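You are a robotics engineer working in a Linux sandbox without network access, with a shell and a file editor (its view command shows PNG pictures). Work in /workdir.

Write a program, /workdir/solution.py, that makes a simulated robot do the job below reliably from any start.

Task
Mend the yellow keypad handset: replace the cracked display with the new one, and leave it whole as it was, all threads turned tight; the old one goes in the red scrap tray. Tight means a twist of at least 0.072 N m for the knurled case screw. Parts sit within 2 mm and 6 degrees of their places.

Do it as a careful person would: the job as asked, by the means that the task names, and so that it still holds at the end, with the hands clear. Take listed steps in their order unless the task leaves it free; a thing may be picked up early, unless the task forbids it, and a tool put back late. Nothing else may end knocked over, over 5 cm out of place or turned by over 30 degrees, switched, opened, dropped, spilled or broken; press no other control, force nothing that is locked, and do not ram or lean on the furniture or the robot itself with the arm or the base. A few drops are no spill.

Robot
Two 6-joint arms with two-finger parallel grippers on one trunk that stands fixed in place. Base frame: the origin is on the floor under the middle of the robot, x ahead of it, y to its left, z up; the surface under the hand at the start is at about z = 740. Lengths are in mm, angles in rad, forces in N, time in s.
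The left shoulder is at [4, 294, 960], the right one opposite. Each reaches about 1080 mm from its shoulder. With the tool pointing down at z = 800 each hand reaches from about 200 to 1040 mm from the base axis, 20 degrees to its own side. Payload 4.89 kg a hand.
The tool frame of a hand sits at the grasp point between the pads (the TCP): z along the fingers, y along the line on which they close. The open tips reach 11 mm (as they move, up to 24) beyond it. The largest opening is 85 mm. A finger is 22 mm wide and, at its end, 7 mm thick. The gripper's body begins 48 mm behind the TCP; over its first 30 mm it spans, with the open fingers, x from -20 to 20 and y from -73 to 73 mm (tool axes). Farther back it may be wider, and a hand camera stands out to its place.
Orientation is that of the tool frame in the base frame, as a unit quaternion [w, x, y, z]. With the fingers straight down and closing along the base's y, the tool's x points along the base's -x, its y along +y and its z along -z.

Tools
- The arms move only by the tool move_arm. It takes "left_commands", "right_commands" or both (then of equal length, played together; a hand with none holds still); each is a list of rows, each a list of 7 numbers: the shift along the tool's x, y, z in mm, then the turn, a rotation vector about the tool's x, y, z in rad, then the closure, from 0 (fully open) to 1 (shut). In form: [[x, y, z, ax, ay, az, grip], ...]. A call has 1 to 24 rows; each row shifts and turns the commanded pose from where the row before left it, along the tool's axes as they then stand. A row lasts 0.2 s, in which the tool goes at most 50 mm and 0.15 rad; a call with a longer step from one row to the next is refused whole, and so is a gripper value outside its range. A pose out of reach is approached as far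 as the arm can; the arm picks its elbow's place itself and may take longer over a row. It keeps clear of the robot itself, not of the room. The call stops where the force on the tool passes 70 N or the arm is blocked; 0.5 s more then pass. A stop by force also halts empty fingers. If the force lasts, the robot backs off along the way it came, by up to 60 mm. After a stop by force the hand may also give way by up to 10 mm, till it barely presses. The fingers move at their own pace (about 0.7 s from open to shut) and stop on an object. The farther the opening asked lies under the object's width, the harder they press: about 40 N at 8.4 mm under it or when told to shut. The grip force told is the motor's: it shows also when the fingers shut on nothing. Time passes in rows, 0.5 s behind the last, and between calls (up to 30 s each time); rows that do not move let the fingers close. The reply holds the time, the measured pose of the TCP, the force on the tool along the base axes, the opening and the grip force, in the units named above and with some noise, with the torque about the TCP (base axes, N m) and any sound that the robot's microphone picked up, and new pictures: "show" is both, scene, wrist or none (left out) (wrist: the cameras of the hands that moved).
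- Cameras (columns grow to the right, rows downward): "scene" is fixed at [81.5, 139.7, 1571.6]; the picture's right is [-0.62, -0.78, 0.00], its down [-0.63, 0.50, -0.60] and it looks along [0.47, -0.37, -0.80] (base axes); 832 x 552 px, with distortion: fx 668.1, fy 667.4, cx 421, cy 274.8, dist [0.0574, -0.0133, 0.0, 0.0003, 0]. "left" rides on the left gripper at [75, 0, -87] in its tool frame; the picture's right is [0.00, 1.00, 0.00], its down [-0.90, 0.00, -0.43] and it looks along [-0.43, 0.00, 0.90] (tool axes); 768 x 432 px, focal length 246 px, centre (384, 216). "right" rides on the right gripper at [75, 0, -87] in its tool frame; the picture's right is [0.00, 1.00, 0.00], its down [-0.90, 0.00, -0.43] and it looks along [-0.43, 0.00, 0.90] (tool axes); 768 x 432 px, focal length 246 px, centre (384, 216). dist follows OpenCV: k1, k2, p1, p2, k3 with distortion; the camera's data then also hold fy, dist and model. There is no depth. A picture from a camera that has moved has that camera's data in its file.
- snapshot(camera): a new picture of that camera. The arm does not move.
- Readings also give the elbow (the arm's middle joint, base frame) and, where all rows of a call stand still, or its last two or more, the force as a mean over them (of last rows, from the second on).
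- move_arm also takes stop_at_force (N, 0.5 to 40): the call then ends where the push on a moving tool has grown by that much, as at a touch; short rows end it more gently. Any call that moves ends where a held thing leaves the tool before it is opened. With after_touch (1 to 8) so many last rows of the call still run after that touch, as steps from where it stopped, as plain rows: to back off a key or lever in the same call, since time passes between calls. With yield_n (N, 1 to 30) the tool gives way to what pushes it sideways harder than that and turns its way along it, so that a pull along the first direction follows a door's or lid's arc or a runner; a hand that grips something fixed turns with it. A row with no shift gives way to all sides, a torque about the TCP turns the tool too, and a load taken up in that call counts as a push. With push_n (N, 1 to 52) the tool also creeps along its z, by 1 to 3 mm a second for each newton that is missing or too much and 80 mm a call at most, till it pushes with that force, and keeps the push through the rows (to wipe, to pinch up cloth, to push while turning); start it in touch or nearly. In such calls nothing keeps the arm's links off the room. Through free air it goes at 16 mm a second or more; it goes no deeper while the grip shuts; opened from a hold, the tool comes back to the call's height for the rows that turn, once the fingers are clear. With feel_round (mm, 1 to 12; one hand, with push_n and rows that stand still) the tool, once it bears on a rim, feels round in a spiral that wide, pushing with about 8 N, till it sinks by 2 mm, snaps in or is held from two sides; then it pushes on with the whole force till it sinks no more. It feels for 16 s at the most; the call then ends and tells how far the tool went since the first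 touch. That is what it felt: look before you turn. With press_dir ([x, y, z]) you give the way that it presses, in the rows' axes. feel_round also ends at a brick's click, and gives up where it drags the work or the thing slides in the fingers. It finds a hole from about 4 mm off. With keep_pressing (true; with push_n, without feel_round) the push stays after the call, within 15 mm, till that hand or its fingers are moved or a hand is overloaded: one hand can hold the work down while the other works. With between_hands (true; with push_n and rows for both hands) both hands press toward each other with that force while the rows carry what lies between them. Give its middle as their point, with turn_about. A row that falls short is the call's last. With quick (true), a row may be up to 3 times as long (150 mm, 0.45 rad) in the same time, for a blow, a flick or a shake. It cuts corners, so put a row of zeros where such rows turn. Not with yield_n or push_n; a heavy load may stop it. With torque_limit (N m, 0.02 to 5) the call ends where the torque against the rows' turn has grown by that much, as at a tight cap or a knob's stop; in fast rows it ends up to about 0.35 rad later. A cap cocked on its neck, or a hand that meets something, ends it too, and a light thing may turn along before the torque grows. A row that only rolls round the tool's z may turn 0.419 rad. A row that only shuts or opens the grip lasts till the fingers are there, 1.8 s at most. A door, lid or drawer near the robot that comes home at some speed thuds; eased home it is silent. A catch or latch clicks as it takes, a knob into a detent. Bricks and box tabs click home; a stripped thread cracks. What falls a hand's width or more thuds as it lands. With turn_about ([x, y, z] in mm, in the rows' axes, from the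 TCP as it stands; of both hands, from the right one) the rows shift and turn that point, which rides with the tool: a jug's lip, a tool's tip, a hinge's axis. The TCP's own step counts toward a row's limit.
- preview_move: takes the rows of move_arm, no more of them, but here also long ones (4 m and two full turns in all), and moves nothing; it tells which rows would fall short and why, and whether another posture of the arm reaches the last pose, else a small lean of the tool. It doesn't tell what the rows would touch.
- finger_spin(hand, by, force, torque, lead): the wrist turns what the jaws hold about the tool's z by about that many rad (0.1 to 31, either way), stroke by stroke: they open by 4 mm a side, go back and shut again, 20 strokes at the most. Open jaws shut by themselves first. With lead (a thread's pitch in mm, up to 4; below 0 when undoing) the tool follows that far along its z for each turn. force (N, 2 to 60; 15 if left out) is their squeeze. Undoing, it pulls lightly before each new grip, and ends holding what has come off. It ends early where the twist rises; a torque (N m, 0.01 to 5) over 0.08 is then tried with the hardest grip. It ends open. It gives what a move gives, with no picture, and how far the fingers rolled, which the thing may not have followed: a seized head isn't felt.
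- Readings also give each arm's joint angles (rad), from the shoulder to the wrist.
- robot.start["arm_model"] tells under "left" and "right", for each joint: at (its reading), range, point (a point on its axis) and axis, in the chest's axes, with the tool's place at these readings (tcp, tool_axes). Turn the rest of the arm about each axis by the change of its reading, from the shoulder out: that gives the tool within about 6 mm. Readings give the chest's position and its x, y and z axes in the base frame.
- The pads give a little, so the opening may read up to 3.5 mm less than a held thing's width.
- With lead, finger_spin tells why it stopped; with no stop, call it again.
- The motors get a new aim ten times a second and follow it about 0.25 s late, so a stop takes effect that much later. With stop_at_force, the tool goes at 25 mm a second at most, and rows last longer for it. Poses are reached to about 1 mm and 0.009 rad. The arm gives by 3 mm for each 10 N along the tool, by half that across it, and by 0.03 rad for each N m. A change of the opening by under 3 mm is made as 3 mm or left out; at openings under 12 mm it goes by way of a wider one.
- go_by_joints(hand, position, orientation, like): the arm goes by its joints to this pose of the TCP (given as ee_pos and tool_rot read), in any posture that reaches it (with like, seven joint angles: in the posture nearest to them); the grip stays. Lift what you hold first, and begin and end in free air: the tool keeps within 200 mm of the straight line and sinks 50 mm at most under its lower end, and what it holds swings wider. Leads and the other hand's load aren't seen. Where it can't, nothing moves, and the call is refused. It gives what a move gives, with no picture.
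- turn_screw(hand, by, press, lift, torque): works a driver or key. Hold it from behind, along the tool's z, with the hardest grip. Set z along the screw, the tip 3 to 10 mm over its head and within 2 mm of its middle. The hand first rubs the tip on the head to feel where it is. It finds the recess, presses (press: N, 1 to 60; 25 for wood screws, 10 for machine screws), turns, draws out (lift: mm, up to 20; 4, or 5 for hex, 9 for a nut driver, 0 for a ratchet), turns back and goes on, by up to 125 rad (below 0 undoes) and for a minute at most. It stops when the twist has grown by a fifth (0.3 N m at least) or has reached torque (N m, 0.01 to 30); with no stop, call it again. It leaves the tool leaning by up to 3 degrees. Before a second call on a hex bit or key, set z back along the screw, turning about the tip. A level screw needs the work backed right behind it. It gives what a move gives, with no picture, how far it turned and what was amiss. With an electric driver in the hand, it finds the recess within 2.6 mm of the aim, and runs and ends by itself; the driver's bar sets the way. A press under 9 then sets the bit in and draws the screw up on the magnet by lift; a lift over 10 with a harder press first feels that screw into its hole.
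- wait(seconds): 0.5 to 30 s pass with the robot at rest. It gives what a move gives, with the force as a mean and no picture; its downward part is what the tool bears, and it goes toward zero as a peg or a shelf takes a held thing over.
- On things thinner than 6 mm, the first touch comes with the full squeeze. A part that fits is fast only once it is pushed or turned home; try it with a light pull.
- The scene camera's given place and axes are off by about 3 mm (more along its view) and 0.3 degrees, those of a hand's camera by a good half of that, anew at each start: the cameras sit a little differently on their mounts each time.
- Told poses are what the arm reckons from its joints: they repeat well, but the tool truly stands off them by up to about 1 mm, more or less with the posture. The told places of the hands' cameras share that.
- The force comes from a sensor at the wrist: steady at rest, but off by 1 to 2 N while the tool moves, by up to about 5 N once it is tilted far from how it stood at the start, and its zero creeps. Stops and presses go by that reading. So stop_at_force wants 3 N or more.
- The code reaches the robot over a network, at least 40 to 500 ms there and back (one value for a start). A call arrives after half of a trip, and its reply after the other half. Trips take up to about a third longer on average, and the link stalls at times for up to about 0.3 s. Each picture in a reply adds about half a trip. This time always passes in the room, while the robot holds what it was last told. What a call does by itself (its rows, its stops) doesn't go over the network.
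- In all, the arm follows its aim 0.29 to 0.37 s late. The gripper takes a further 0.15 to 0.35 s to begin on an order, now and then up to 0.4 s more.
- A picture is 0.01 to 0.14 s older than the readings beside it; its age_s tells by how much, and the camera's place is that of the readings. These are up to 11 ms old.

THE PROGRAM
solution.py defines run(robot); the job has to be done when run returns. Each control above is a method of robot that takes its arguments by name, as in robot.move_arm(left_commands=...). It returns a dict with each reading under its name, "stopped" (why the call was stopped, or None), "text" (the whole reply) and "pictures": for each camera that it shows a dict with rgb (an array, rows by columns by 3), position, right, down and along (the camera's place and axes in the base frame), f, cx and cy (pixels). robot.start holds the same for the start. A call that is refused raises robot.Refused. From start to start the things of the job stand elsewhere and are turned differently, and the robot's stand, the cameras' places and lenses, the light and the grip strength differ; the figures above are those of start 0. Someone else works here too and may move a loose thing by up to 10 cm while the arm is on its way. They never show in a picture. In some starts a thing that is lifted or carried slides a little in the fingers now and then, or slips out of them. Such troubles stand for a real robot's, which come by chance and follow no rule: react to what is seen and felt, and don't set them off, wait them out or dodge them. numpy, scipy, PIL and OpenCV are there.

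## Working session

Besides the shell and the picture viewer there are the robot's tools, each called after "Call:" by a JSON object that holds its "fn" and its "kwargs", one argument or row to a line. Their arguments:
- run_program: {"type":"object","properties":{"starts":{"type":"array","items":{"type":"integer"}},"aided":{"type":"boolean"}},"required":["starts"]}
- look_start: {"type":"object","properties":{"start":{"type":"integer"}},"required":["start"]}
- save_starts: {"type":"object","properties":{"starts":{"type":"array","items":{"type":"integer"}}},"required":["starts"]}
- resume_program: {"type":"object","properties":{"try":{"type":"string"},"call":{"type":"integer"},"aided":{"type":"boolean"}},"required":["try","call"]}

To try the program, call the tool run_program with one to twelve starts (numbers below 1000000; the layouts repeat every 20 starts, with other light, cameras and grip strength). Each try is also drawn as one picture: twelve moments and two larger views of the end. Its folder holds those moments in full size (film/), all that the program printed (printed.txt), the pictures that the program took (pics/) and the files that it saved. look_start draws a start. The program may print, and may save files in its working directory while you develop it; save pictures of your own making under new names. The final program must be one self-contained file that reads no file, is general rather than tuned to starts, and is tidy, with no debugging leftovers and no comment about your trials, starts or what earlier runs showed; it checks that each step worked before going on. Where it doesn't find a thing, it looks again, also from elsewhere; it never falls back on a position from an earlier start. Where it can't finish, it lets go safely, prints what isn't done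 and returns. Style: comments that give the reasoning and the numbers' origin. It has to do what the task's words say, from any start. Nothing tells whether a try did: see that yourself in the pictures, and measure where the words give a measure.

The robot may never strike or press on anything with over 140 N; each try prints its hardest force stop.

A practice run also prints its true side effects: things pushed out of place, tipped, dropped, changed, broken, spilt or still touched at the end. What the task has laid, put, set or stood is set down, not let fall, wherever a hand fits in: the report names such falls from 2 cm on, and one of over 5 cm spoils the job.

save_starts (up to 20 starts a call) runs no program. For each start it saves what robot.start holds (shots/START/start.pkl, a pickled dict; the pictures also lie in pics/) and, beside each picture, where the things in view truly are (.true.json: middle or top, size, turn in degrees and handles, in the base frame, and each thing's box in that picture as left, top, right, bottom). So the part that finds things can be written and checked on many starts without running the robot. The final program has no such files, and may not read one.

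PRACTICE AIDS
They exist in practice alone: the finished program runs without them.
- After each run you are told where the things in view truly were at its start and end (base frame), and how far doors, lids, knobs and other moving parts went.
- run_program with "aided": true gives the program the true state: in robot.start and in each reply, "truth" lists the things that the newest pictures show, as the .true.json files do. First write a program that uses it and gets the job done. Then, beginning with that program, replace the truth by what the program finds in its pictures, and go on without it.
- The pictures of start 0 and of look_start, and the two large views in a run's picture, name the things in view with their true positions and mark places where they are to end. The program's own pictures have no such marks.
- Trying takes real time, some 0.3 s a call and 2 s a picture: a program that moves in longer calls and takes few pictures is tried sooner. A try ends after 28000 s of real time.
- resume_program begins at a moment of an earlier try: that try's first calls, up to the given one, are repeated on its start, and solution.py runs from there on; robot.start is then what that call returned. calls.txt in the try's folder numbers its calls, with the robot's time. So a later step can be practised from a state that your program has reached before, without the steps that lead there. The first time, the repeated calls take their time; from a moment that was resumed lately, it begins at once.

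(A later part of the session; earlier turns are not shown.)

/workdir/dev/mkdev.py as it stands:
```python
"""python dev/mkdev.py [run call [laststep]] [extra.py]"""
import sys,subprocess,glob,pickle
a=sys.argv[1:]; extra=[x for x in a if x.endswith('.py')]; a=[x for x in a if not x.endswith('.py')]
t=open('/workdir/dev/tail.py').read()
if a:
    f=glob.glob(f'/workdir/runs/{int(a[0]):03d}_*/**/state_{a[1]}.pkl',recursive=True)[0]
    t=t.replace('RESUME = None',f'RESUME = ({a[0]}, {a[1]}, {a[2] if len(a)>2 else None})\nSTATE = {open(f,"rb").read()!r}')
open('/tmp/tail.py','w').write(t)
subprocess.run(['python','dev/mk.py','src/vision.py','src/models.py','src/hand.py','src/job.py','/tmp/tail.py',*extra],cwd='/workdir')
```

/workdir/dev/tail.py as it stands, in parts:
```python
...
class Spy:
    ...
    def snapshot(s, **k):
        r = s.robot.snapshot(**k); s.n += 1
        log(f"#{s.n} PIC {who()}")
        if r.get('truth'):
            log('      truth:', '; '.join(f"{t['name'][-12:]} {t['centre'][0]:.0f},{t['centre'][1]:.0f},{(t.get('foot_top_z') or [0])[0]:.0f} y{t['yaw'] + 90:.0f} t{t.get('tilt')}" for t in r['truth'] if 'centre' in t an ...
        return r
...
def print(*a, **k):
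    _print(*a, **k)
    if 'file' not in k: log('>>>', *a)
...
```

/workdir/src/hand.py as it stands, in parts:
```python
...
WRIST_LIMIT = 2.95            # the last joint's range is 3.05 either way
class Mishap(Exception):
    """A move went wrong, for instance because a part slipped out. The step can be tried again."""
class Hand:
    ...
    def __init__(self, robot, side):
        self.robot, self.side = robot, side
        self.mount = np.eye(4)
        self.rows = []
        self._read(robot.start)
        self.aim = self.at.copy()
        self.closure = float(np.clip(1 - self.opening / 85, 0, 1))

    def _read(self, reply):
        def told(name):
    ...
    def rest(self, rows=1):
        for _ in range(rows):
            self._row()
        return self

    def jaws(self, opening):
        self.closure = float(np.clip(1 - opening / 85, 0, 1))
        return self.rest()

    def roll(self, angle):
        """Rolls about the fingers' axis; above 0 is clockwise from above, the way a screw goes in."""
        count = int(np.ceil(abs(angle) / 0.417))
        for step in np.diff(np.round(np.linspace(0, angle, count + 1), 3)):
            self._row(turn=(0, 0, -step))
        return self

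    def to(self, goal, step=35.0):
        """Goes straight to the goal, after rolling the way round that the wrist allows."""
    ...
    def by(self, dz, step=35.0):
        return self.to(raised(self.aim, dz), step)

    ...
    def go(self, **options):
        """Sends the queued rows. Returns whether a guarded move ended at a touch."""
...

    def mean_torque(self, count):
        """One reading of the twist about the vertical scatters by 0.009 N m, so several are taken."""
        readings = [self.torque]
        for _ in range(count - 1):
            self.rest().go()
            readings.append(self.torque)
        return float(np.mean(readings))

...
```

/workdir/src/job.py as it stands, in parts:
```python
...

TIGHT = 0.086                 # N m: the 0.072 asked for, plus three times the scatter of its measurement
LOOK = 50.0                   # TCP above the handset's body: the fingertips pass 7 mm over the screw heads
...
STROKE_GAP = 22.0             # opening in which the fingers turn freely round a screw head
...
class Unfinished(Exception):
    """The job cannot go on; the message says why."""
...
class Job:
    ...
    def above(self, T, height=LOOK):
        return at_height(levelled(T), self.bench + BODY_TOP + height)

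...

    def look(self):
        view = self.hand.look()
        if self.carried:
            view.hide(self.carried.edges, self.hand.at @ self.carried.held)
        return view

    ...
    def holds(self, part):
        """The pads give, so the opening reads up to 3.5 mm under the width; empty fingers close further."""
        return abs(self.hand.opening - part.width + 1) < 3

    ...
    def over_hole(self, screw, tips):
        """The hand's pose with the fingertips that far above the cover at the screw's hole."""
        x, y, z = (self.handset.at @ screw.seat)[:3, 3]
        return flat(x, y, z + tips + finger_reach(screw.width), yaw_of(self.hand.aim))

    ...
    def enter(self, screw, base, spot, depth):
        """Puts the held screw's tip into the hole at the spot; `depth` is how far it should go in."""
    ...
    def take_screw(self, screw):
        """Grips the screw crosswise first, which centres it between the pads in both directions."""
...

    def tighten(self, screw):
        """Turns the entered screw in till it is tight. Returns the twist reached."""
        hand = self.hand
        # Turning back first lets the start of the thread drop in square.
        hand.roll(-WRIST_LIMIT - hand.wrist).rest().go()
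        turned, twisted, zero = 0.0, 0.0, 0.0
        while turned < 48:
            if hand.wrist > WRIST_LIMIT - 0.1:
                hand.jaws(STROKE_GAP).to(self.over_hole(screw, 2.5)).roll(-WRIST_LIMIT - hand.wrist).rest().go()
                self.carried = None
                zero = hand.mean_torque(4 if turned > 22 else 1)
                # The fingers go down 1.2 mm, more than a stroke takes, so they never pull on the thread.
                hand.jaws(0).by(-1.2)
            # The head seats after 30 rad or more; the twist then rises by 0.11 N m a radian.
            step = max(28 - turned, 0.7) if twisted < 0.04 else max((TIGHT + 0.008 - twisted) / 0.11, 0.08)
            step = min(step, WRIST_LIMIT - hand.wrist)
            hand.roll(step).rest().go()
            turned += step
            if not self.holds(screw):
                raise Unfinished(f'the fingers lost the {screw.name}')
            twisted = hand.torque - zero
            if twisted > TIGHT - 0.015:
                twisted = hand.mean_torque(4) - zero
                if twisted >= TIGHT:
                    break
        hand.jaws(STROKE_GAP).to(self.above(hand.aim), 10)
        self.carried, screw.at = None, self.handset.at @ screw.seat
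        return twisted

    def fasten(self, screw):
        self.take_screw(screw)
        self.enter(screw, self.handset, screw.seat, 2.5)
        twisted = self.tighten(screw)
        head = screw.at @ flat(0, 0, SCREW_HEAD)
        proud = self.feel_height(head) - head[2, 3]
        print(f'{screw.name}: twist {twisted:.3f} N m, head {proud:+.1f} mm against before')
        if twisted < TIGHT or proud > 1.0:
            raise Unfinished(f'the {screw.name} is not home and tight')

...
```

```bash
cd /workdir && cat runs/009_*/printed.txt | cut -c1-230 | sed -n '100,160p'; ls runs/009_*/ runs/010_*/; cat runs/010_*/printed.txt | wc -l; grep -v "^far\|^  still\|^  down\|^one\|^1.2\|^force" runs/010_*/printed.txt | cut -c1-200 | head -70
```

```text
stroke 6 q7=-1.751 t=339.7 p=[ 674.  -259.3  799.8] c=[ 674.  -259.3  799.8] rot=[0.    0.    1.795] F=[ 0.3 -0.2 -0.1] T=[ 0.    0.02 -0.04] w=13.6 ff=40.5 stopped in row 6 (right hand): the torque grew by the amount asked; the c
     knurled case screw [674.0, -260.0, 774.0] y91.0 t0 [768.0, 781.0]; knurled case screw [841.0, -264.0, 747.0] y101.0 t180 [740.0, 753.0]; handset body [735.0, -260.0, 762.0] y-90.0 t0 [752.0, 772.0]
  nip q7=-1.717 t=341.0 p=[ 673.8 -259.2  799.8] c=[ 674.  -259.3  799.8] rot=[0.    0.    1.759] F=[-0.2  0.7  0.7] T=[-0.12  0.01  0.05] w=13.6 ff=40.6  
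  nip q7=-1.677 t=342.1 p=[ 673.7 -259.2  799.8] c=[ 674.  -259.3  799.8] rot=[0.    0.    1.721] F=[-0.5  0.5 -0.3] T=[-0.08 -0.06  0.04] w=13.6 ff=41.0  
  nip q7=-1.635 t=343.2 p=[ 673.7 -259.2  799.8] c=[ 674.  -259.3  799.8] rot=[0.    0.    1.678] F=[ 0.6 -0.2  0. ] T=[0.02 0.07 0.06] w=13.6 ff=41.2  
  nip q7=-1.597 t=344.3 p=[ 673.8 -259.2  799.8] c=[ 674.  -259.3  799.8] rot=[0.   0.   1.64] F=[-0.1  0.3 -0.4] T=[-0.05 -0.03  0.05] w=13.6 ff=41.5  
  nip q7=-1.557 t=345.4 p=[ 673.8 -259.2  799.8] c=[ 674.  -259.3  799.8] rot=[0.    0.    1.599] F=[0. 0. 0.] T=[ 0.   -0.02  0.06] w=13.6 ff=41.1  
  nip q7=-1.518 t=346.5 p=[ 673.8 -259.2  799.8] c=[ 674.  -259.3  799.8] rot=[0.    0.    1.562] F=[0.2 0.3 0.3] T=[-0.05  0.01  0.08] w=13.6 ff=41.0  
  nip q7=-1.478 t=347.6 p=[ 673.8 -259.2  799.8] c=[ 674.  -259.3  799.8] rot=[0.    0.    1.523] F=[ 0.2  0.5 -0.1] T=[-0.08  0.01  0.08] w=13.6 ff=41.0  
  nip q7=-1.438 t=348.7 p=[ 673.8 -259.2  799.8] c=[ 674.  -259.3  799.8] rot=[0.    0.    1.482] F=[-0.2  0.4 -0.2] T=[-0.06 -0.05  0.08] w=13.6 ff=40.8  
  nip q7=-1.398 t=349.8 p=[ 673.8 -259.2  799.8] c=[ 674.  -259.3  799.8] rot=[0.    0.    1.442] F=[0.4 0.1 0.3] T=[-0.02  0.05  0.09] w=13.6 ff=40.7  
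  nip q7=-1.360 t=350.9 p=[ 673.9 -259.3  799.7] c=[ 674.  -259.3  799.8] rot=[0.    0.    1.402] F=[0.2 0.  0.3] T=[-0.01  0.02  0.09] w=13.3 ff=40.8  
  nip q7=-1.319 t=352.0 p=[ 673.9 -259.3  799.7] c=[ 674.  -259.3  799.8] rot=[0.    0.    1.363] F=[0.2 0.  0. ] T=[0.01 0.03 0.1 ] w=13.6 ff=40.9  
  nip q7=-1.278 t=353.1 p=[ 673.9 -259.3  799.7] c=[ 674.  -259.3  799.8] rot=[0.    0.    1.321] F=[ 0.2  0.6 -0.1] T=[-0.09 -0.02  0.09] w=13.6 ff=40.9  
  nip q7=-1.239 t=354.2 p=[ 673.9 -259.2  799.7] c=[ 674.  -259.3  799.8] rot=[0.    0.    1.283] F=[0.4 0.3 0. ] T=[-0.03  0.    0.1 ] w=13.6 ff=40.8  
  nip q7=-1.201 t=355.3 p=[ 674.  -259.2  799.7] c=[ 674.  -259.3  799.8] rot=[0.    0.    1.244] F=[0.  0.4 0.6] T=[-0.07  0.01  0.09] w=13.6 ff=40.9  
     yellow front cover [735.0, -260.0, 768.0] y-90.0 t0 [762.0, 773.0]; knurled case screw [674.0, -260.0, 774.0] y67.0 t0 [768.0, 781.0]; knurled case screw [841.0, -264.0, 747.0] y101.0 t180 [740.0, 753.0]
 pressed t=359.6 p=[ 673.8 -259.6  798.7] c=[ 674.  -259.3  797.8] rot=[0.003 0.003 2.941] F=[-0.28 -0.48  2.56] T=[-0.02  0.04  0.07] w=13.6 ff=41.2  
stroke 7 q7=-2.883 t=360.4 p=[ 673.7 -259.7  798.6] c=[ 673.7 -259.7  798.6] rot=[0.003 0.003 2.925] F=[-0.1  0.1  0.5] T=[-0.11  0.02 -0.15] w=13.3 ff=40.6 stopped in row 2 (right hand): the torque grew by the amount asked; the c
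     knurled case screw [674.0, -260.0, 774.0] y69.0 t0 [768.0, 781.0]; knurled case screw [841.0, -264.0, 747.0] y101.0 t180 [740.0, 753.0]; handset body [735.0, -260.0, 762.0] y-90.0 t0 [752.0, 772.0]
  nip q7=-2.857 t=361.6 p=[ 673.7 -259.5  798.6] c=[ 673.7 -259.7  798.6] rot=[0.003 0.003 2.901] F=[0.3 0.9 0.6] T=[-0.04  0.02  0.09] w=13.3 ff=40.8  
  nip q7=-2.817 t=362.7 p=[ 673.7 -259.5  798.6] c=[ 673.7 -259.7  798.6] rot=[0.003 0.003 2.859] F=[0.1 0.4 0.5] T=[-0.04  0.03  0.11] w=13.6 ff=40.5  
  nip q7=-2.780 t=363.8 p=[ 673.7 -259.5  798.6] c=[ 673.7 -259.7  798.6] rot=[0.003 0.003 2.824] F=[0.5 0.4 0.3] T=[-0.05  0.07  0.1 ] w=13.6 ff=40.8  
  nip q7=-2.737 t=364.9 p=[ 673.7 -259.5  798.6] c=[ 673.7 -259.7  798.6] rot=[0.003 0.003 2.78 ] F=[0.4 0.3 0.8] T=[-0.03  0.04  0.1 ] w=13.6 ff=40.4  
  nip q7=-2.697 t=366.0 p=[ 673.7 -259.5  798.6] c=[ 673.7 -259.7  798.6] rot=[0.003 0.003 2.741] F=[0.6 0.3 0.4] T=[-0.05  0.08  0.1 ] w=13.6 ff=40.5  
  nip q7=-2.658 t=367.1 p=[ 673.7 -259.5  798.6] c=[ 673.7 -259.7  798.6] rot=[0.003 0.003 2.7  ] F=[0.4 0.3 0.3] T=[-0.04  0.06  0.1 ] w=13.6 ff=40.4  
  nip q7=-2.618 t=368.2 p=[ 673.7 -259.4  798.6] c=[ 673.7 -259.7  798.6] rot=[0.003 0.003 2.659] F=[0.5 0.1 0.5] T=[-0.02  0.06  0.11] w=13.6 ff=41.0  
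  nip q7=-2.574 t=369.3 p=[ 673.7 -259.4  798.6] c=[ 673.7 -259.7  798.6] rot=[0.003 0.003 2.618] F=[ 0.4  0.4 -0.3] T=[-0.09  0.06  0.09] w=13.6 ff=41.2  
  nip q7=-2.539 t=370.4 p=[ 673.7 -259.4  798.6] c=[ 673.7 -259.7  798.6] rot=[0.003 0.003 2.582] F=[ 0.   0.5 -0.1] T=[-0.09  0.03  0.12] w=13.6 ff=41.2  
  nip q7=-2.496 t=371.5 p=[ 673.7 -259.4  798.6] c=[ 673.7 -259.7  798.6] rot=[0.003 0.003 2.54 ] F=[0.6 0.4 0.4] T=[-0.07  0.06  0.09] w=13.6 ff=41.1  
  nip q7=-2.457 t=372.6 p=[ 673.7 -259.4  798.6] c=[ 673.7 -259.7  798.6] rot=[0.003 0.003 2.499] F=[ 0.4  0.1 -0.2] T=[-0.02  0.01  0.1 ] w=13.3 ff=41.0  
  nip q7=-2.417 t=373.7 p=[ 673.6 -259.3  798.6] c=[ 673.7 -259.7  798.6] rot=[0.003 0.003 2.461] F=[ 0.   0.1 -0.1] T=[-0.01  0.    0.11] w=13.6 ff=41.1  
  nip q7=-2.377 t=374.8 p=[ 673.6 -259.3  798.6] c=[ 673.7 -259.7  798.6] rot=[0.003 0.003 2.42 ] F=[0.4 0.5 0.5] T=[-0.07  0.02  0.12] w=13.6 ff=40.5  
  nip q7=-2.339 t=375.9 p=[ 673.6 -259.3  798.6] c=[ 673.7 -259.7  798.6] rot=[0.003 0.    2.382] F=[ 0.2  0.4 -0.1] T=[-0.04  0.03  0.11] w=13.6 ff=40.9  
     yellow front cover [735.0, -260.0, 768.0] y-91.0 t0 [762.0, 773.0]; knurled case screw [674.0, -260.0, 774.0] y60.0 t0 [768.0, 781.0]; knurled case screw [841.0, -264.0, 747.0] y101.0 t180 [740.0, 753.0]
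 pressed t=380.1 p=[ 673.6 -259.5  799.7] c=[ 673.7 -259.7  797.8] rot=[0.003 0.003 2.939] F=[-0.63 -0.17  4.6 ] T=[-0.07  0.14  0.01] w=13.6 ff=41.0  
stroke 8 q7=-2.880 t=380.9 p=[ 673.6 -259.7  799.7] c=[ 673.6 -259.7  799.7] rot=[0.003 0.003 2.923] F=[ 0.4 -0.3  0.4] T=[-0.09  0.09 -0.15] w=13.6 ff=40.9 stopped in row 2 (right hand): the torque grew by the amount asked; the c
     knurled case screw [674.0, -260.0, 774.0] y62.0 t0 [768.0, 781.0]; knurled case screw [841.0, -264.0, 747.0] y101.0 t180 [740.0, 753.0]; handset body [735.0, -260.0, 762.0] y-90.0 t0 [752.0, 772.0]
  nip q7=-2.850 t=382.1 p=[ 673.5 -259.4  799.7] c=[ 673.6 -259.7  799.7] rot=[0.003 0.003 2.893] F=[0.2 1.  0.2] T=[-0.06  0.04  0.09] w=13.6 ff=40.7  
  nip q7=-2.813 t=383.2 p=[ 673.6 -259.4  799.7] c=[ 673.6 -259.7  799.7] rot=[0.003 0.003 2.857] F=[0.4 0.7 0.4] T=[-0.09  0.05  0.09] w=13.6 ff=41.3  
  nip q7=-2.770 t=384.3 p=[ 673.6 -259.4  799.7] c=[ 673.6 -259.7  799.7] rot=[0.003 0.003 2.814] F=[0.8 0.6 0.4] T=[-0.07  0.12  0.1 ] w=13.6 ff=41.0  
  nip q7=-2.731 t=385.4 p=[ 673.5 -259.4  799.7] c=[ 673.6 -259.7  799.7] rot=[0.003 0.003 2.775] F=[0.6 0.5 0.2] T=[-0.08  0.09  0.11] w=13.3 ff=41.1  
  nip q7=-2.695 t=386.5 p=[ 673.5 -259.3  799.7] c=[ 673.6 -259.7  799.7] rot=[0.003 0.003 2.739] F=[-0.1  0.7  0.4] T=[-0.11 -0.03  0.11] w=13.6 ff=40.7  
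  nip q7=-2.651 t=387.6 p=[ 673.5 -259.3  799.7] c=[ 673.6 -259.7  799.7] rot=[0.003 0.003 2.696] F=[0.5 0.1 0.3] T=[-0.02  0.04  0.11] w=13.6 ff=40.3  
  nip q7=-2.615 t=388.8 p=[ 673.5 -259.3  799.7] c=[ 673.6 -259.7  799.7] rot=[0.003 0.003 2.659] F=[ 0.4 -0.2  0.2] T=[0.02 0.04 0.13] w=13.6 ff=40.8  
  nip q7=-2.571 t=389.9 p=[ 673.5 -259.3  799.7] c=[ 673.6 -259.7  799.7] rot=[0.003 0.    2.615] F=[0.5 0.3 0.2] T=[-0.05  0.08  0.11] w=13.6 ff=40.3  
  nip q7=-2.534 t=391.0 p=[ 673.5 -259.2  799.7] c=[ 673.6 -259.7  799.7] rot=[0.003 0.003 2.578] F=[ 0.8  0.2 -0.1] T=[-0.03  0.04  0.11] w=13.6 ff=40.8  
  nip q7=-2.492 t=392.1 p=[ 673.5 -259.2  799.7] c=[ 673.6 -259.7  799.7] rot=[0.003 0.003 2.534] F=[0.6 0.2 0. ] T=[-0.04  0.08  0.1 ] w=13.6 ff=40.9  
  nip q7=-2.452 t=393.2 p=[ 673.5 -259.2  799.7] c=[ 673.6 -259.7  799.7] rot=[0.003 0.003 2.496] F=[ 0.3  0.4 -0.1] T=[-0.03  0.03  0.1 ] w=13.6 ff=40.5  
  nip q7=-2.409 t=394.3 p=[ 673.5 -259.2  799.7] c=[ 673.6 -259.7  799.7] rot=[0.003 0.    2.452] F=[0.4 0.4 0.3] T=[-0.06  0.07  0.09] w=13.6 ff=40.3  
  nip q7=-2.375 t=395.4 p=[ 673.5 -259.1  799.7] c=[ 673.6 -259.7  799.7] rot=[0.003 0.    2.42 ] F=[-0.7  0.7  1.8] T=[-0.11  0.05  0.1 ] w=13.6 ff=40.8  
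  nip q7=-2.334 t=396.5 p=[ 673.5 -259.1  799.7] c=[ 673.6 -259.7  799.7] rot=[0.003 0.    2.377] F=[ 0.5  0.7 -0.3] T=[-0.08  0.08  0.11] w=13.3 ff=40.4  
     yellow front cover [735.0, -260.0, 768.0] y-91.0 t0 [762.0, 773.0]; knurled case screw [674.0, -260.0, 774.0] y55.0 t0 [768.0, 781.0]; knurled case screw [841.0, -264.0, 747.0] y101.0 t180 [740.0, 753.0]
open t=399.6 p=[ 673.3 -258.9  798.5] c=[ 673.6 -259.7  799.1] rot=[0.003 0.    2.935] F=[0.57 0.41 0.18] T=[-0.08  0.06  0.  ] w=22.4 ff=0.0  
     new display [755.0, -260.0, 764.0] y-91.0 t0 [762.0, 766.0]; display retainer [735.0, -260.0, 765.0] y-90.0 t0 [762.0, 768.0]; keypad [707.0, -260.0, 771.0] y-90.0 t0 [767.0, 774.0]; earpiece capsule [782.0, -260.0, 769.0] y-
     knurled case screw [674.0, -260.0, 774.0] y55.0 t0 [768.0, 781.0]; knurled case screw [841.0, -264.0, 747.0] y101.0 t180 [740.0, 753.0]
runs/009_start1/:
calls.txt
film
film.png
pics
printed.txt
solution.py

runs/010_start2/:
calls.txt
film
film.png
pics
printed.txt
solution.py
50
start [0.4 0.1 0.2] [0. 0. 0.]
still [0.5 0.  0.3] [0. 0. 0.]
```

```bash
cd /workdir && cat > dev/x_tight.py <<'E'
def _yaw(self, screw):
    r = self.robot.snapshot(camera='right')
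    p = (self.handset.at @ screw.seat)[:2, 3]
    return [t['yaw'] for t in r['truth'] if 'case screw' in t['name'] and np.hypot(*(np.array(t['centre'][:2]) - p)) < 5]
def _regrip(self, screw, wrist):
    h = self.hand
    h.jaws(STROKE_GAP).to(self.over_hole(screw, 2.5)).roll(wrist - h.wrist).rest().go()
    h.jaws(0).by(-1.2).go()
def _loosen(self, screw):
    h = self.hand
    _regrip(self, screw, 2.5)
    print('loosen from', _yaw(self, screw))
    for i in range(5):
        T = []
        for k in range(4):
            h.roll(-0.06).go(); T.append(h.torque)
        print('  loosen', i, T, _yaw(self, screw))
def _exp(self):
    h = self.hand
    for n, screw in enumerate(self.screws):
        self.take_screw(screw)
        self.enter(screw, self.handset, screw.seat, 2.5)
        turned = WRIST_LIMIT - h.wrist
        h.roll(turned).go(); self.carried = None
        print('first', turned, h.torque, h.force, h.at[2, 3], _yaw(self, screw))
        for k in range(4):
            _regrip(self, screw, -WRIST_LIMIT)
            turned += WRIST_LIMIT - h.wrist
            h.roll(WRIST_LIMIT - h.wrist).go()
            print('stroke', turned, h.torque, h.force, h.at[2, 3], _yaw(self, screw))
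        if n == 0:
            for k in range(2):
                _regrip(self, screw, -WRIST_LIMIT)
                for i in range(8):
                    T = []
                    for j in range(2):
                        h.roll(0.35).go(); turned += 0.35; T.append(h.torque)
                    print('  step %.1f' % turned, T, h.force, _yaw(self, screw))
            _loosen(self, screw)
            for i in range(8):
                T = []
                for j in range(3):
                    h.roll(0.1).go(); T.append(h.torque)
                print('  again', T, h.force, _yaw(self, screw))
            h.roll(2.0).go(); print('  fast', h.torque, _yaw(self, screw))
        else:
            _regrip(self, screw, -1.0)
            h.roll(3.0).go(); print('more', h.torque, _yaw(self, screw))
            for k in range(2):
                r = self.robot.robot.finger_spin(hand='right', by=5, force=40, torque=0.1, lead=0.5); self.robot.n += 1
                print([l for l in r['text'].split('\n') if not l.startswith(('left', 'chest'))], _yaw(self, screw))
                h._read(r); h.aim = h.at.copy(); h.closure = 1 - h.opening / 85
            _loosen(self, screw)
        h.jaws(STROKE_GAP).to(self.above(h.aim), 10).go()
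Job.fasten_screws = _exp
E
python dev/mkdev.py 17 141 dev/x_tight.py; grep -n "^14[01] " runs/017_start22/calls.txt
```

```text
140:140 289.2 s move_arm
141:141 289.3 s snapshot
```

Call:
{"fn": "resume_program", "kwargs": {
  "try": "017_start22",
  "call": 141,
  "aided": true
}}

```text
start 22: the program ran to its end; ended at 452 s after 147 calls; force stops 0; side effects: none; picture: runs/018_start22/film.png
truly, at the start (base frame, mm): new display middle [560.0, -123.0, 754.0], turned -88.0 degrees; display retainer middle [685.0, -260.0, 765.0], turned -90.0 degrees; keypad middle [657.0, -260.0, 771.0], turned -90.0 degrees; yellow front cover middle [685.0, -260.0, 768.0], turned -90.0 degrees; knurled case screw middle [624.0, -260.0, 774.0], turned -90.0 degrees; knurled case screw middle [746.0, -260.0, 774.0], turned -90.0 degrees; cracked display middle [705.0, -260.0, 764.0], turned -90.0 degrees; red scrap tray top [725.0, -440.0, 744.0], turned -90.0 degrees; processor shield middle [565.0, 109.0, 754.0], turned -90.0 degrees; zoom camera middle [620.0, 109.0, 754.0], turned -90.0 degrees; vibration motor middle [565.0, 161.0, 755.0], turned -90.0 degrees; wide camera middle [620.0, 161.0, 754.0], turned -90.0 degrees; spares board middle [658.0, -59.0, 749.0], turned -88.0 degrees; lens ring middle [675.0, 161.0, 754.0], turned -90.0 degrees; charging port module middle [565.0, 213.0, 755.0], turned -90.0 degrees; sim holder middle [620.0, 213.0, 754.0], turned -90.0 degrees
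truly, at the end (base frame, mm): new display middle [705.0, -260.0, 764.0], turned -90.0 degrees; display retainer middle [685.0, -260.0, 765.0], turned -90.0 degrees; keypad middle [657.0, -261.0, 771.0], turned -90.0 degrees; earpiece capsule middle [732.0, -260.0, 769.0], turned -90.0 degrees; yellow front cover middle [685.0, -260.0, 768.0], turned -90.0 degrees; knurled case screw middle [624.0, -260.0, 774.0], turned -49.0 degrees; knurled case screw middle [586.0, -391.0, 753.0], turned -31.0 degrees; cracked display middle [725.0, -438.0, 746.0], turned -90.0 degrees; red scrap tray top [725.0, -440.0, 744.0], turned -90.0 degrees; handset body middle [685.0, -260.0, 762.0], turned -90.0 degrees; spares board middle [658.0, -59.0, 749.0], turned -88.0 degrees; repair leaflet middle [939.0, -292.0, 873.0], turned -87.0 degrees; module bracket middle [740.0, 109.0, 754.0], turned -90.0 degrees; speaker module middle [565.0, 265.0, 755.0], turned -90.0 degrees; charging port module middle [565.0, 213.0, 755.0], turned -90.0 degrees; red scrap tray middle [725.0, -440.0, 751.0], turned -90.0 degrees
first 2.899 -0.01 [-0.6 -0.2  3. ] 802.1 [161.0]
stroke 8.804 0.01 [ 0.4 -0.1  0.3] 799.8 [-178.0]
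stroke 14.709 0.0 [0.1 0.1 2.7] 800.1 [-156.0]
stroke 20.61 0.0 [-2.4 -1.7  3.5] 800.2 [-135.0]
stroke 26.522 0.0 [0.1 0.2 0.4] 799.5 [-114.0]
  step 27.2 [-0.01, 0.0] [-0.4  0.   2.4] [-154.0]
  step 27.9 [0.0, -0.02] [-0.4  0.3  2.6] [166.0]
  step 28.6 [0.0, -0.03] [0.2 0.1 3.3] [126.0]
  step 29.3 [-0.01, 0.0] [-0.6  0.5  3.7] [86.0]
  step 30.0 [-0.02, 0.02] [-0.2  0.3  3.3] [46.0]
  step 30.7 [-0.01, -0.01] [0.  0.5 3. ] [5.0]
  step 31.4 [0.02, 0.1] [-0.1  0.6  2.2] [-32.0]
  step 32.1 [0.15, 0.13] [-0.4  0.5  3.5] [-44.0]
  step 32.8 [0.13, 0.12] [-0.3  0.3  2.7] [-45.0]
  step 33.5 [0.09, 0.11] [ 0.1 -0.1  3.4] [-46.0]
  step 34.2 [0.12, 0.08] [-0.1  0.5  0.3] [-47.0]
  step 34.9 [0.14, 0.15] [0.2 0.8 0.4] [-48.0]
  step 35.6 [0.15, 0.13] [0.4 0.6 0.2] [-50.0]
  step 36.3 [0.11, 0.1] [0.3 0.2 0.2] [-51.0]
  step 37.0 [0.12, 0.09] [0.3 0.  0.2] [-51.0]
  step 37.7 [0.07, 0.09] [0.5 0.3 0.1] [-52.0]
loosen from [-52.0]
  loosen 0 [-0.11, -0.14, -0.1, -0.11] [-50.0]
  loosen 1 [-0.12, -0.16, -0.12, -0.1] [-47.0]
  loosen 2 [-0.12, -0.15, -0.13, -0.13] [-41.0]
  loosen 3 [-0.12, -0.11, -0.07, -0.11] [-27.0]
  loosen 4 [-0.05, -0.08, -0.05, -0.01] [-13.0]
  again [0.06, 0.07, 0.1] [-0.1  0.6  3.8] [-30.0]
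  again [0.09, 0.15, 0.11] [0.2 0.2 3.7] [-40.0]
  again [0.15, 0.11, 0.1] [0.1 0.4 3. ] [-44.0]
  again [0.11, 0.1, 0.11] [-0.4  0.1  0.4] [-46.0]
  again [0.13, 0.15, 0.08] [-0.2 -0.5  0.8] [-47.0]
  again [0.09, 0.12, 0.12] [-0.7  2.5  1.1] [-49.0]
  again [0.07, 0.04, 0.06] [-1.3 10.9  2.8] [-49.0]
  again [0.06, 0.02, 0.01] [-1.4 17.9  6.4] [-49.0]
  fast -0.03 [-49.0]
stopped: the arm fell short of its goal. Not done: turn the case screws tight
```

```bash
cd /workdir && grep -v "truth:\|PIC" runs/018_start22/debug.txt | cut -c1-230 | tail -24; ls -la solution.py src
```

```text
#266 t=429.8 _exp n=1 [624.50 -260.00 799.80 | -0 -3 -2452] F=[-0.4, 0.1, 0.4] Tz=0.11 w=13.6 ff=42.0 q7=2.499 
>>>   again [0.11, 0.1, 0.11] [-0.4  0.1  0.4] [-46.0]
#268 t=430.8 _exp n=1 [624.50 -259.90 799.80 | 3 0 -2551] F=[-0.6, 0.0, 0.1] Tz=0.13 w=13.6 ff=41.7 q7=2.599 
#269 t=431.7 _exp n=1 [624.60 -259.90 799.80 | 3 -3 -2653] F=[0.1, 0.4, -0.1] Tz=0.15 w=13.6 ff=42.0 q7=2.7 
#270 t=432.6 _exp n=1 [624.60 -259.90 799.80 | 3 -3 -2753] F=[-0.2, -0.5, 0.8] Tz=0.08 w=13.6 ff=41.6 q7=2.801 
>>>   again [0.13, 0.15, 0.08] [-0.2 -0.5  0.8] [-47.0]
#272 t=433.6 _exp n=1 [624.60 -259.90 799.80 | 3 -3 -2853] F=[0.5, 0.2, 0.8] Tz=0.09 w=13.6 ff=42.1 q7=2.899 
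#273 t=434.5 _exp n=1 [624.70 -259.90 799.80 | 3 -3 -2949] F=[0.6, 0.2, 0.4] Tz=0.12 w=13.6 ff=41.7 q7=2.997 
#274 t=435.4 _exp n=1 [624.50 -260.70 800.00 | -6 9 -3013] F=[-0.7, 2.5, 1.1] Tz=0.12 w=13.6 ff=41.4 q7=3.054 
>>>   again [0.09, 0.12, 0.12] [-0.7  2.5  1.1] [-49.0]
#276 t=436.4 _exp n=1 [624.40 -261.10 800.00 | -3 15 -3019] F=[-0.4, 4.9, 2.8] Tz=0.07 w=13.6 ff=41.6 q7=3.06 ['right hand out of reach, approached as far as the arm can: row 1 (row 1: joint 6 at its end (1 is at the shoul']
#277 t=437.4 _exp n=1 [624.30 -261.10 800.20 | -6 18 -3021] F=[-2.1, 6.9, 3.0] Tz=0.04 w=13.6 ff=41.3 q7=3.06 ['right hand out of reach, approached as far as the arm can: row 1 (row 1: joint 6 at its end (1 is at the shoul']
#278 t=438.2 _exp n=1 [624.50 -262.00 800.40 | -3 42 -3025] F=[-1.3, 10.9, 2.8] Tz=0.06 w=13.6 ff=41.4 q7=3.056 ['right hand out of reach, approached as far as the arm can: row 1 (row 1: joint 6 at its end (1 is at the shoul']
>>>   again [0.07, 0.04, 0.06] [-1.3 10.9  2.8] [-49.0]
#280 t=439.3 _exp n=1 [624.40 -262.60 801.00 | -3 55 -3031] F=[-1.2, 14.1, 3.9] Tz=0.06 w=13.6 ff=41.6 q7=3.056 ['right hand out of reach, approached as far as the arm can: row 1 (row 1: joint 6 at its end (1 is at the shoul']
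#281 t=440.2 _exp n=1 [624.40 -262.80 801.10 | -0 58 -3033] F=[-1.6, 15.1, 5.5] Tz=0.02 w=13.6 ff=41.7 q7=3.058 ['right hand out of reach, approached as far as the arm can: row 1 (row 1: joint 6 at its end (1 is at the shoul']
#282 t=441.3 _exp n=1 [624.30 -263.60 801.60 | -0 76 -3037] F=[-1.4, 17.9, 6.4] Tz=0.01 w=13.6 ff=42.3 q7=3.058 ['right hand out of reach, approached as far as the arm can: row 1 (row 1: joint 6 at its end (1 is at the shoul']
>>>   again [0.06, 0.02, 0.01] [-1.4 17.9  6.4] [-49.0]
#284 t=442.3 _exp n=5 [624.70 -264.30 802.30 | -0 76 -3039] F=[-1.3, 19.1, 8.2] Tz=-0.03 w=13.6 ff=41.9 q7=3.056 ['right hand out of reach, approached as far as the arm can: row 1 (row 1: joint 6 at its end (1 is at the shoul']
>>>   fast -0.03 [-49.0]
#286 t=445.1 _exp n=3 [624.80 -270.10 812.20 | -3 46 -3039] F=[0.8, 0.5, -0.4] Tz=-0.01 w=22.0 ff=0.0 q7=3.056 
#287 t=450.2 locate<take_screw<_exp n=22 [734.10 -160.00 814.70 | 16 -35 2613] F=[0.0, -0.3, 0.4] Tz=-0.02 w=22.0 ff=0.0 q7=-2.44 
>>> stopped: the arm fell short of its goal. Not done: turn the case screws tight
#288 t=452.1 withdraw n=6 [734.00 -160.00 940.70 | 16 -32 2611] F=[0.3, 0.1, -0.1] Tz=-0.02 w=22.0 ff=0.1 q7=-2.442 
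-rw-r--r-- 1 agent agent 348017 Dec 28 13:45 solution.py

src:
total 60
drwxr-xr-x 2 agent agent  4096 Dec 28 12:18 .
drwxr-xr-x 8 agent agent  4096 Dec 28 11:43 ..
-rw-r--r-- 1 agent agent  5341 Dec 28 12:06 hand.py
-rw-r--r-- 1 agent agent 24289 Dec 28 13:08 job.py
-rw-r--r-- 1 agent agent  3045 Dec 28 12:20 models.py
-rw-r--r-- 1 agent agent 14333 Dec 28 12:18 vision.py
```

```bash
cd /workdir && python - <<'E'
s=open('src/job.py').read()
a=s.index("    def tighten(self, screw):"); b=s.index("    def fasten(self, screw):")
s=s[:a]+'''    def tighten(self, screw):
        """Turns the entered screw in till it is tight. Returns the twist reached."""
        hand = self.hand
        idle, twists = [hand.torque], []
        turned = twisted = 0.0
        while turned < 48 and twisted < TIGHT:
            if hand.wrist > WRIST_LIMIT - 0.3:
                self.carried = None
                hand.jaws(STROKE_GAP).to(self.over_hole(screw, 2.5)).roll(-WRIST_LIMIT - hand.wrist).rest().go()
                idle.append(hand.torque)
                # The fingers go down 1.2 mm, more than a stroke takes, so they never pull on the thread.
                hand.jaws(0).by(-1.2)
            # The head seats after 30 rad or more. From then on the twist is read after each short turn,
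            # at once, as it fades when the fingers rest. They slip at 0.12 N m, which spares the thread.
            step = min(max(29 - turned, 0.35), WRIST_LIMIT - hand.wrist)
            hand.roll(step).go()
            turned += step
            if not self.holds(screw):
                raise Unfinished(f'the fingers lost the {screw.name}')
            twists.append(hand.torque)
            twisted = np.sum(twists[-4:]) / 4 - np.mean(idle)
        hand.jaws(STROKE_GAP).to(self.above(hand.aim), 10)
        self.carried, screw.at = None, self.handset.at @ screw.seat
        return twisted

'''+s[b:]
s=s.replace("TIGHT = 0.086                 # N m: the 0.072 asked for, plus three times the scatter of its measurement",
"TIGHT = 0.092                 # N m: the 0.072 asked for, plus twice the scatter of a mean of four readings")
open('src/job.py','w').write(s)
h=open('src/hand.py').read()
a=h.index("    def mean_torque"); b=h.index("    def look(self):")
h=h[:a]+h[b:]
h=h.replace("""            if why:
                self.aim = self.at.copy()
                raise Mishap(why)
""","""            if why or 'out of reach' in reply['text']:
                self.aim = self.at.copy()
                raise Mishap(why or 'a pose is out of reach')
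""")
open('src/hand.py','w').write(h)
E
python dev/mkdev.py; python -c "import solution"; nproc
```

```text
2
```

Call:
{"fn": "run_program", "kwargs": {
  "starts": [23,24,25,26],
  "aided": true
}}

```text
start 23: the program ran to its end; ended at 125 s after 54 calls; force stops 0; side effects: none; picture: runs/019_start23/film.png
truly, at the start (base frame, mm): new display middle [506.0, -93.0, 754.0], turned -80.0 degrees; display retainer middle [635.0, -210.0, 765.0], turned -90.0 degrees; keypad middle [607.0, -210.0, 771.0], turned -90.0 degrees; yellow front cover middle [635.0, -210.0, 768.0], turned -90.0 degrees; knurled case screw middle [574.0, -210.0, 774.0], turned -90.0 degrees; knurled case screw middle [696.0, -210.0, 774.0], turned -90.0 degrees; cracked display middle [655.0, -210.0, 764.0], turned -90.0 degrees; red scrap tray top [675.0, -390.0, 744.0], turned -90.0 degrees; screw block middle [535.0, -360.0, 746.0], turned -90.0 degrees; spares board middle [593.0, -16.0, 749.0], turned -80.0 degrees; handset body middle [635.0, -210.0, 762.0], turned -90.0 degrees; zoom camera middle [570.0, 159.0, 754.0], turned -90.0 degrees; red scrap tray middle [675.0, -390.0, 751.0], turned -90.0 degrees; processor shield middle [515.0, 159.0, 754.0], turned -90.0 degrees; module bracket middle [690.0, 159.0, 754.0], turned -90.0 degrees; wide camera middle [570.0, 211.0, 754.0], turned -90.0 degrees
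truly, at the end (base frame, mm): new display middle [506.0, -93.0, 754.0], turned -80.0 degrees; display retainer middle [635.0, -210.0, 765.0], turned -90.0 degrees; keypad middle [607.0, -210.0, 771.0], turned -90.0 degrees; yellow front cover middle [635.0, -210.0, 768.0], turned -90.0 degrees; knurled case screw middle [531.0, -379.0, 759.0], turned -37.0 degrees; knurled case screw middle [696.0, -210.0, 774.0], turned -90.0 degrees; cracked display middle [655.0, -210.0, 764.0], turned -90.0 degrees; red scrap tray top [675.0, -390.0, 744.0], turned -90.0 degrees; screw block middle [535.0, -360.0, 746.0], turned -90.0 degrees; red scrap tray middle [675.0, -390.0, 751.0], turned -90.0 degrees; handset body middle [635.0, -210.0, 762.0], turned -90.0 degrees; speaker module middle [515.0, 315.0, 755.0], turned -90.0 degrees; charging port module middle [515.0, 263.0, 755.0], turned -90.0 degrees; vibration motor middle [515.0, 211.0, 755.0], turned -90.0 degrees; radio shield middle [570.0, 315.0, 754.0], turned -90.0 degrees; sim holder middle [570.0, 263.0, 754.0], turned -90.0 degrees
done: find the handset and the fixtures
done: gauge the camera and the height
stopped: the lower screw does not find its hole. Not done: take out the case screws; lift off cover and retainer; put the cracked display in the scrap tray; fit the new display; put back retainer, keypad and earpiece; put back the cover; turn the case screws tight

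start 24: the program ran to its end; ended at 482 s after 229 calls; force stops 0; side effects: none; picture: runs/019_start24/film.png
truly, at the start (base frame, mm): new display middle [496.0, -48.0, 754.0], turned -97.0 degrees; display retainer middle [635.0, -210.0, 765.0], turned -90.0 degrees; keypad middle [607.0, -210.0, 771.0], turned -90.0 degrees; yellow front cover middle [635.0, -210.0, 768.0], turned -90.0 degrees; knurled case screw middle [574.0, -210.0, 774.0], turned -90.0 degrees; knurled case screw middle [696.0, -210.0, 774.0], turned -90.0 degrees; cracked display middle [655.0, -210.0, 764.0], turned -90.0 degrees; red scrap tray top [675.0, -390.0, 744.0], turned -90.0 degrees; screw block middle [535.0, -360.0, 746.0], turned -90.0 degrees; spares board middle [603.0, -1.0, 749.0], turned -97.0 degrees; red scrap tray middle [675.0, -390.0, 751.0], turned -90.0 degrees; zoom camera middle [570.0, 159.0, 754.0], turned -90.0 degrees; processor shield middle [515.0, 159.0, 754.0], turned -90.0 degrees; handset body middle [635.0, -210.0, 762.0], turned -90.0 degrees; module bracket middle [690.0, 159.0, 754.0], turned -90.0 degrees; wide camera middle [570.0, 211.0, 754.0], turned -90.0 degrees
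truly, at the end (base frame, mm): new display middle [655.0, -210.0, 764.0], turned -90.0 degrees; display retainer middle [635.0, -210.0, 765.0], turned -90.0 degrees; keypad middle [608.0, -210.0, 771.0], turned -90.0 degrees; yellow front cover middle [636.0, -210.0, 768.0], turned -90.0 degrees; knurled case screw middle [574.0, -210.0, 774.0], turned -50.0 degrees; knurled case screw middle [696.0, -210.0, 774.0], turned -41.0 degrees; cracked display middle [676.0, -389.0, 746.0], turned -90.0 degrees; red scrap tray top [675.0, -390.0, 744.0], turned -90.0 degrees; handset body middle [635.0, -210.0, 762.0], turned -90.0 degrees; repair leaflet middle [884.0, -159.0, 873.0], turned -87.0 degrees; red scrap tray middle [675.0, -390.0, 751.0], turned -90.0 degrees; screw block middle [535.0, -359.0, 746.0], turned -90.0 degrees; spares board middle [603.0, -1.0, 749.0], turned -97.0 degrees; speaker module middle [515.0, 315.0, 755.0], turned -90.0 degrees; charging port module middle [515.0, 263.0, 755.0], turned -90.0 degrees; vibration motor middle [515.0, 211.0, 755.0], turned -90.0 degrees
done: find the handset and the fixtures
done: gauge the camera and the height
done: take out the case screws
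   put cover [ 0.73 -0.09  0.04  0.   -0.    0.  ]
   put retainer [ 0.38 -0.02  0.01  0.   -0.   -0.  ]
done: lift off cover and retainer
   put cracked display [ 0.4   0.15  0.82 -0.   -0.    0.  ]
done: put the cracked display in the scrap tray
   put new display [ 0.03  0.08  1.37 -0.   -0.   -0.  ]
   put new display [ 0.26 -0.02  1.34 -0.   -0.    0.  ]
   put new display [ 0.33  0.34  1.89  0.    0.   -0.  ]
   put new display [ 0.37  0.03  1.47 -0.   -0.    0.  ]
   sits new display [ 0.09 -0.02  0.08] [-1.54 -3.28 -3.16]
done: fit the new display
   put retainer [ 0.1  -0.23  0.82 -0.   -0.    0.  ]
   sits retainer [-0.14 -0.21  0.34] [ 1.77  4.15 -0.32]
   sits keypad [-0.44 -0.02  0.19] [ 1.06 -4.3  -0.77]
   sits earpiece [-0.05  0.07 -0.03] [-0.02  0.33 -0.58]
done: put back retainer, keypad and earpiece
   put cover [ 0.79 -0.3   0.06  0.   -0.    0.  ]
   sits cover [ 0.46 -0.09  0.3 ] [ 2.48 -1.86  2.39]
done: put back the cover
lower screw: twist 0.100 N m, head +0.0 mm against before
upper screw: twist 0.092 N m, head +0.2 mm against before
done: turn the case screws tight

start 25: the program ran to its end; ended at 499 s after 220 calls; force stops 0; side effects: none; picture: runs/019_start25/film.png
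truly, at the start (base frame, mm): new display middle [484.0, -98.0, 754.0], turned -90.0 degrees; display retainer middle [635.0, -210.0, 765.0], turned -90.0 degrees; keypad middle [607.0, -210.0, 771.0], turned -90.0 degrees; yellow front cover middle [635.0, -210.0, 768.0], turned -90.0 degrees; knurled case screw middle [574.0, -210.0, 774.0], turned -90.0 degrees; knurled case screw middle [696.0, -210.0, 774.0], turned -90.0 degrees; cracked display middle [655.0, -210.0, 764.0], turned -90.0 degrees; red scrap tray top [675.0, -390.0, 744.0], turned -90.0 degrees; zoom camera middle [570.0, 159.0, 754.0], turned -90.0 degrees; processor shield middle [515.0, 159.0, 754.0], turned -90.0 degrees; wide camera middle [570.0, 211.0, 754.0], turned -90.0 degrees; spares board middle [584.0, -38.0, 749.0], turned -90.0 degrees; vibration motor middle [515.0, 211.0, 755.0], turned -90.0 degrees; lens ring middle [625.0, 211.0, 754.0], turned -90.0 degrees; module bracket middle [690.0, 159.0, 754.0], turned -90.0 degrees; sim holder middle [570.0, 263.0, 754.0], turned -90.0 degrees
truly, at the end (base frame, mm): new display middle [654.0, -211.0, 764.0], turned -90.0 degrees; display retainer middle [634.0, -210.0, 765.0], turned -90.0 degrees; keypad middle [606.0, -211.0, 771.0], turned -90.0 degrees; yellow front cover middle [634.0, -211.0, 768.0], turned -90.0 degrees; knurled case screw middle [574.0, -210.0, 774.0], turned -52.0 degrees; knurled case screw middle [695.0, -210.0, 774.0], turned -37.0 degrees; cracked display middle [676.0, -390.0, 746.0], turned -90.0 degrees; red scrap tray top [675.0, -390.0, 744.0], turned -90.0 degrees; handset body middle [635.0, -210.0, 762.0], turned -90.0 degrees; repair leaflet middle [877.0, -307.0, 873.0], turned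 -90.0 degrees; red scrap tray middle [675.0, -390.0, 751.0], turned -90.0 degrees; spares board middle [584.0, -38.0, 749.0], turned -90.0 degrees; screw block middle [534.0, -358.0, 746.0], turned -91.0 degrees; speaker module middle [515.0, 315.0, 755.0], turned -90.0 degrees; charging port module middle [515.0, 263.0, 755.0], turned -90.0 degrees; vibration motor middle [515.0, 211.0, 755.0], turned -90.0 degrees
done: find the handset and the fixtures
done: gauge the camera and the height
done: take out the case screws
   put cover [ 0.42 -0.3   0.19 -0.   -0.    0.  ]
   put retainer [ 0.07  0.08 -0.16 -0.   -0.    0.  ]
done: lift off cover and retainer
   put cracked display [ 0.48  0.16  0.28  0.   -0.   -0.  ]
done: put the cracked display in the scrap tray
   put new display [ 0.5   0.59  1.69 -0.   -0.    0.  ]
   put new display [ 0.16  0.18  1.96 -0.    0.   -0.  ]
   put new display [ 0.32  0.05  1.67 -0.   -0.   -0.  ]
   put new display [ 0.41  0.14  1.84 -0.   -0.   -0.  ]
   sits new display [ 0.12  0.05 -0.15] [ 0.54 -1.79  2.32]
done: fit the new display
   put retainer [-0.14  0.03 -0.14 -0.    0.    0.  ]
   sits retainer [-0.02 -0.23  0.26] [-2.24  2.58  1.37]
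   sits keypad [-0.24 -0.44  0.08] [-1.02 -2.94 -1.29]
   sits earpiece [ 0.18 -0.44  0.02] [-0.    0.44 -1.34]
done: put back retainer, keypad and earpiece
   put cover [ 0.49 -0.08 -0.08  0.    0.   -0.  ]
   sits cover [ 0.58  0.24 -0.3 ] [-0.82  0.08 -2.36]
done: put back the cover
lower screw: twist 0.108 N m, head +0.0 mm against before
upper screw: twist 0.103 N m, head +0.2 mm against before
done: turn the case screws tight

start 26: the program ran to its end; ended at 474 s after 215 calls; force stops 0; side effects: none; picture: runs/019_start26/film.png
truly, at the start (base frame, mm): new display middle [491.0, -154.0, 754.0], turned -95.0 degrees; display retainer middle [635.0, -310.0, 765.0], turned -90.0 degrees; keypad middle [607.0, -310.0, 771.0], turned -90.0 degrees; yellow front cover middle [635.0, -310.0, 768.0], turned -90.0 degrees; knurled case screw middle [574.0, -310.0, 774.0], turned -90.0 degrees; knurled case screw middle [696.0, -310.0, 774.0], turned -90.0 degrees; cracked display middle [655.0, -310.0, 764.0], turned -90.0 degrees; red scrap tray top [675.0, -490.0, 744.0], turned -90.0 degrees; screw block middle [535.0, -460.0, 746.0], turned -90.0 degrees; processor shield middle [515.0, 59.0, 754.0], turned -90.0 degrees; spares board middle [596.0, -102.0, 749.0], turned -95.0 degrees; zoom camera middle [570.0, 59.0, 754.0], turned -90.0 degrees; vibration motor middle [515.0, 111.0, 755.0], turned -90.0 degrees; red scrap tray middle [675.0, -490.0, 751.0], turned -90.0 degrees; wide camera middle [570.0, 111.0, 754.0], turned -90.0 degrees; handset body middle [635.0, -310.0, 762.0], turned -90.0 degrees
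truly, at the end (base frame, mm): new display middle [654.0, -310.0, 764.0], turned -90.0 degrees; display retainer middle [635.0, -310.0, 765.0], turned -90.0 degrees; keypad middle [606.0, -309.0, 771.0], turned -90.0 degrees; yellow front cover middle [635.0, -310.0, 768.0], turned -90.0 degrees; knurled case screw middle [574.0, -310.0, 774.0], turned -34.0 degrees; knurled case screw middle [695.0, -310.0, 774.0], turned -33.0 degrees; cracked display middle [676.0, -488.0, 746.0], turned -90.0 degrees; red scrap tray top [676.0, -488.0, 744.0], turned -90.0 degrees; handset body middle [635.0, -310.0, 762.0], turned -90.0 degrees; repair leaflet middle [866.0, -270.0, 873.0], turned -91.0 degrees; red scrap tray middle [676.0, -488.0, 751.0], turned -90.0 degrees; screw block middle [535.0, -459.0, 746.0], turned -90.0 degrees; spares board middle [596.0, -102.0, 749.0], turned -95.0 degrees; speaker module middle [515.0, 215.0, 755.0], turned -90.0 degrees; radio shield middle [570.0, 215.0, 754.0], turned -90.0 degrees; charging port module middle [515.0, 163.0, 755.0], turned -90.0 degrees
done: find the handset and the fixtures
done: gauge the camera and the height
done: take out the case screws
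   put cover [ 0.52 -0.08 -0.16  0.   -0.    0.  ]
   put retainer [ 0.42 -0.04 -0.23  0.    0.   -0.  ]
done: lift off cover and retainer
cracked display: stopped in row 4 (right hand): the held thing left the tool; the commanded pose is now the measured one
   put cracked display [-0.55  0.01 -0.38  0.   -0.    0.  ]
done: put the cracked display in the scrap tray
   put new display [-0.22 -0.07  1.2  -0.   -0.    0.  ]
   sits new display [-0.19 -0.05 -0.12] [ 0.65 -0.14  2.4 ]
done: fit the new display
   put retainer [ 0.18 -0.04  0.42 -0.   -0.    0.  ]
   sits retainer [ 0.26 -0.15  0.31] [1.98 1.41 1.27]
   sits keypad [-0.13 -0.34  0.24] [ 0.16 -5.5  -0.5 ]
   sits earpiece [ 0.3  -0.28 -0.04] [-0.31  1.11  2.55]
done: put back retainer, keypad and earpiece
   put cover [ 0.1  -0.2   0.14 -0.   -0.    0.  ]
   sits cover [-0.07 -0.   -0.1 ] [-0.64 -1.18  2.92]
done: put back the cover
lower screw: twist 0.094 N m, head -0.1 mm against before
upper screw: twist 0.111 N m, head -0.2 mm against before
done: turn the case screws tight
```

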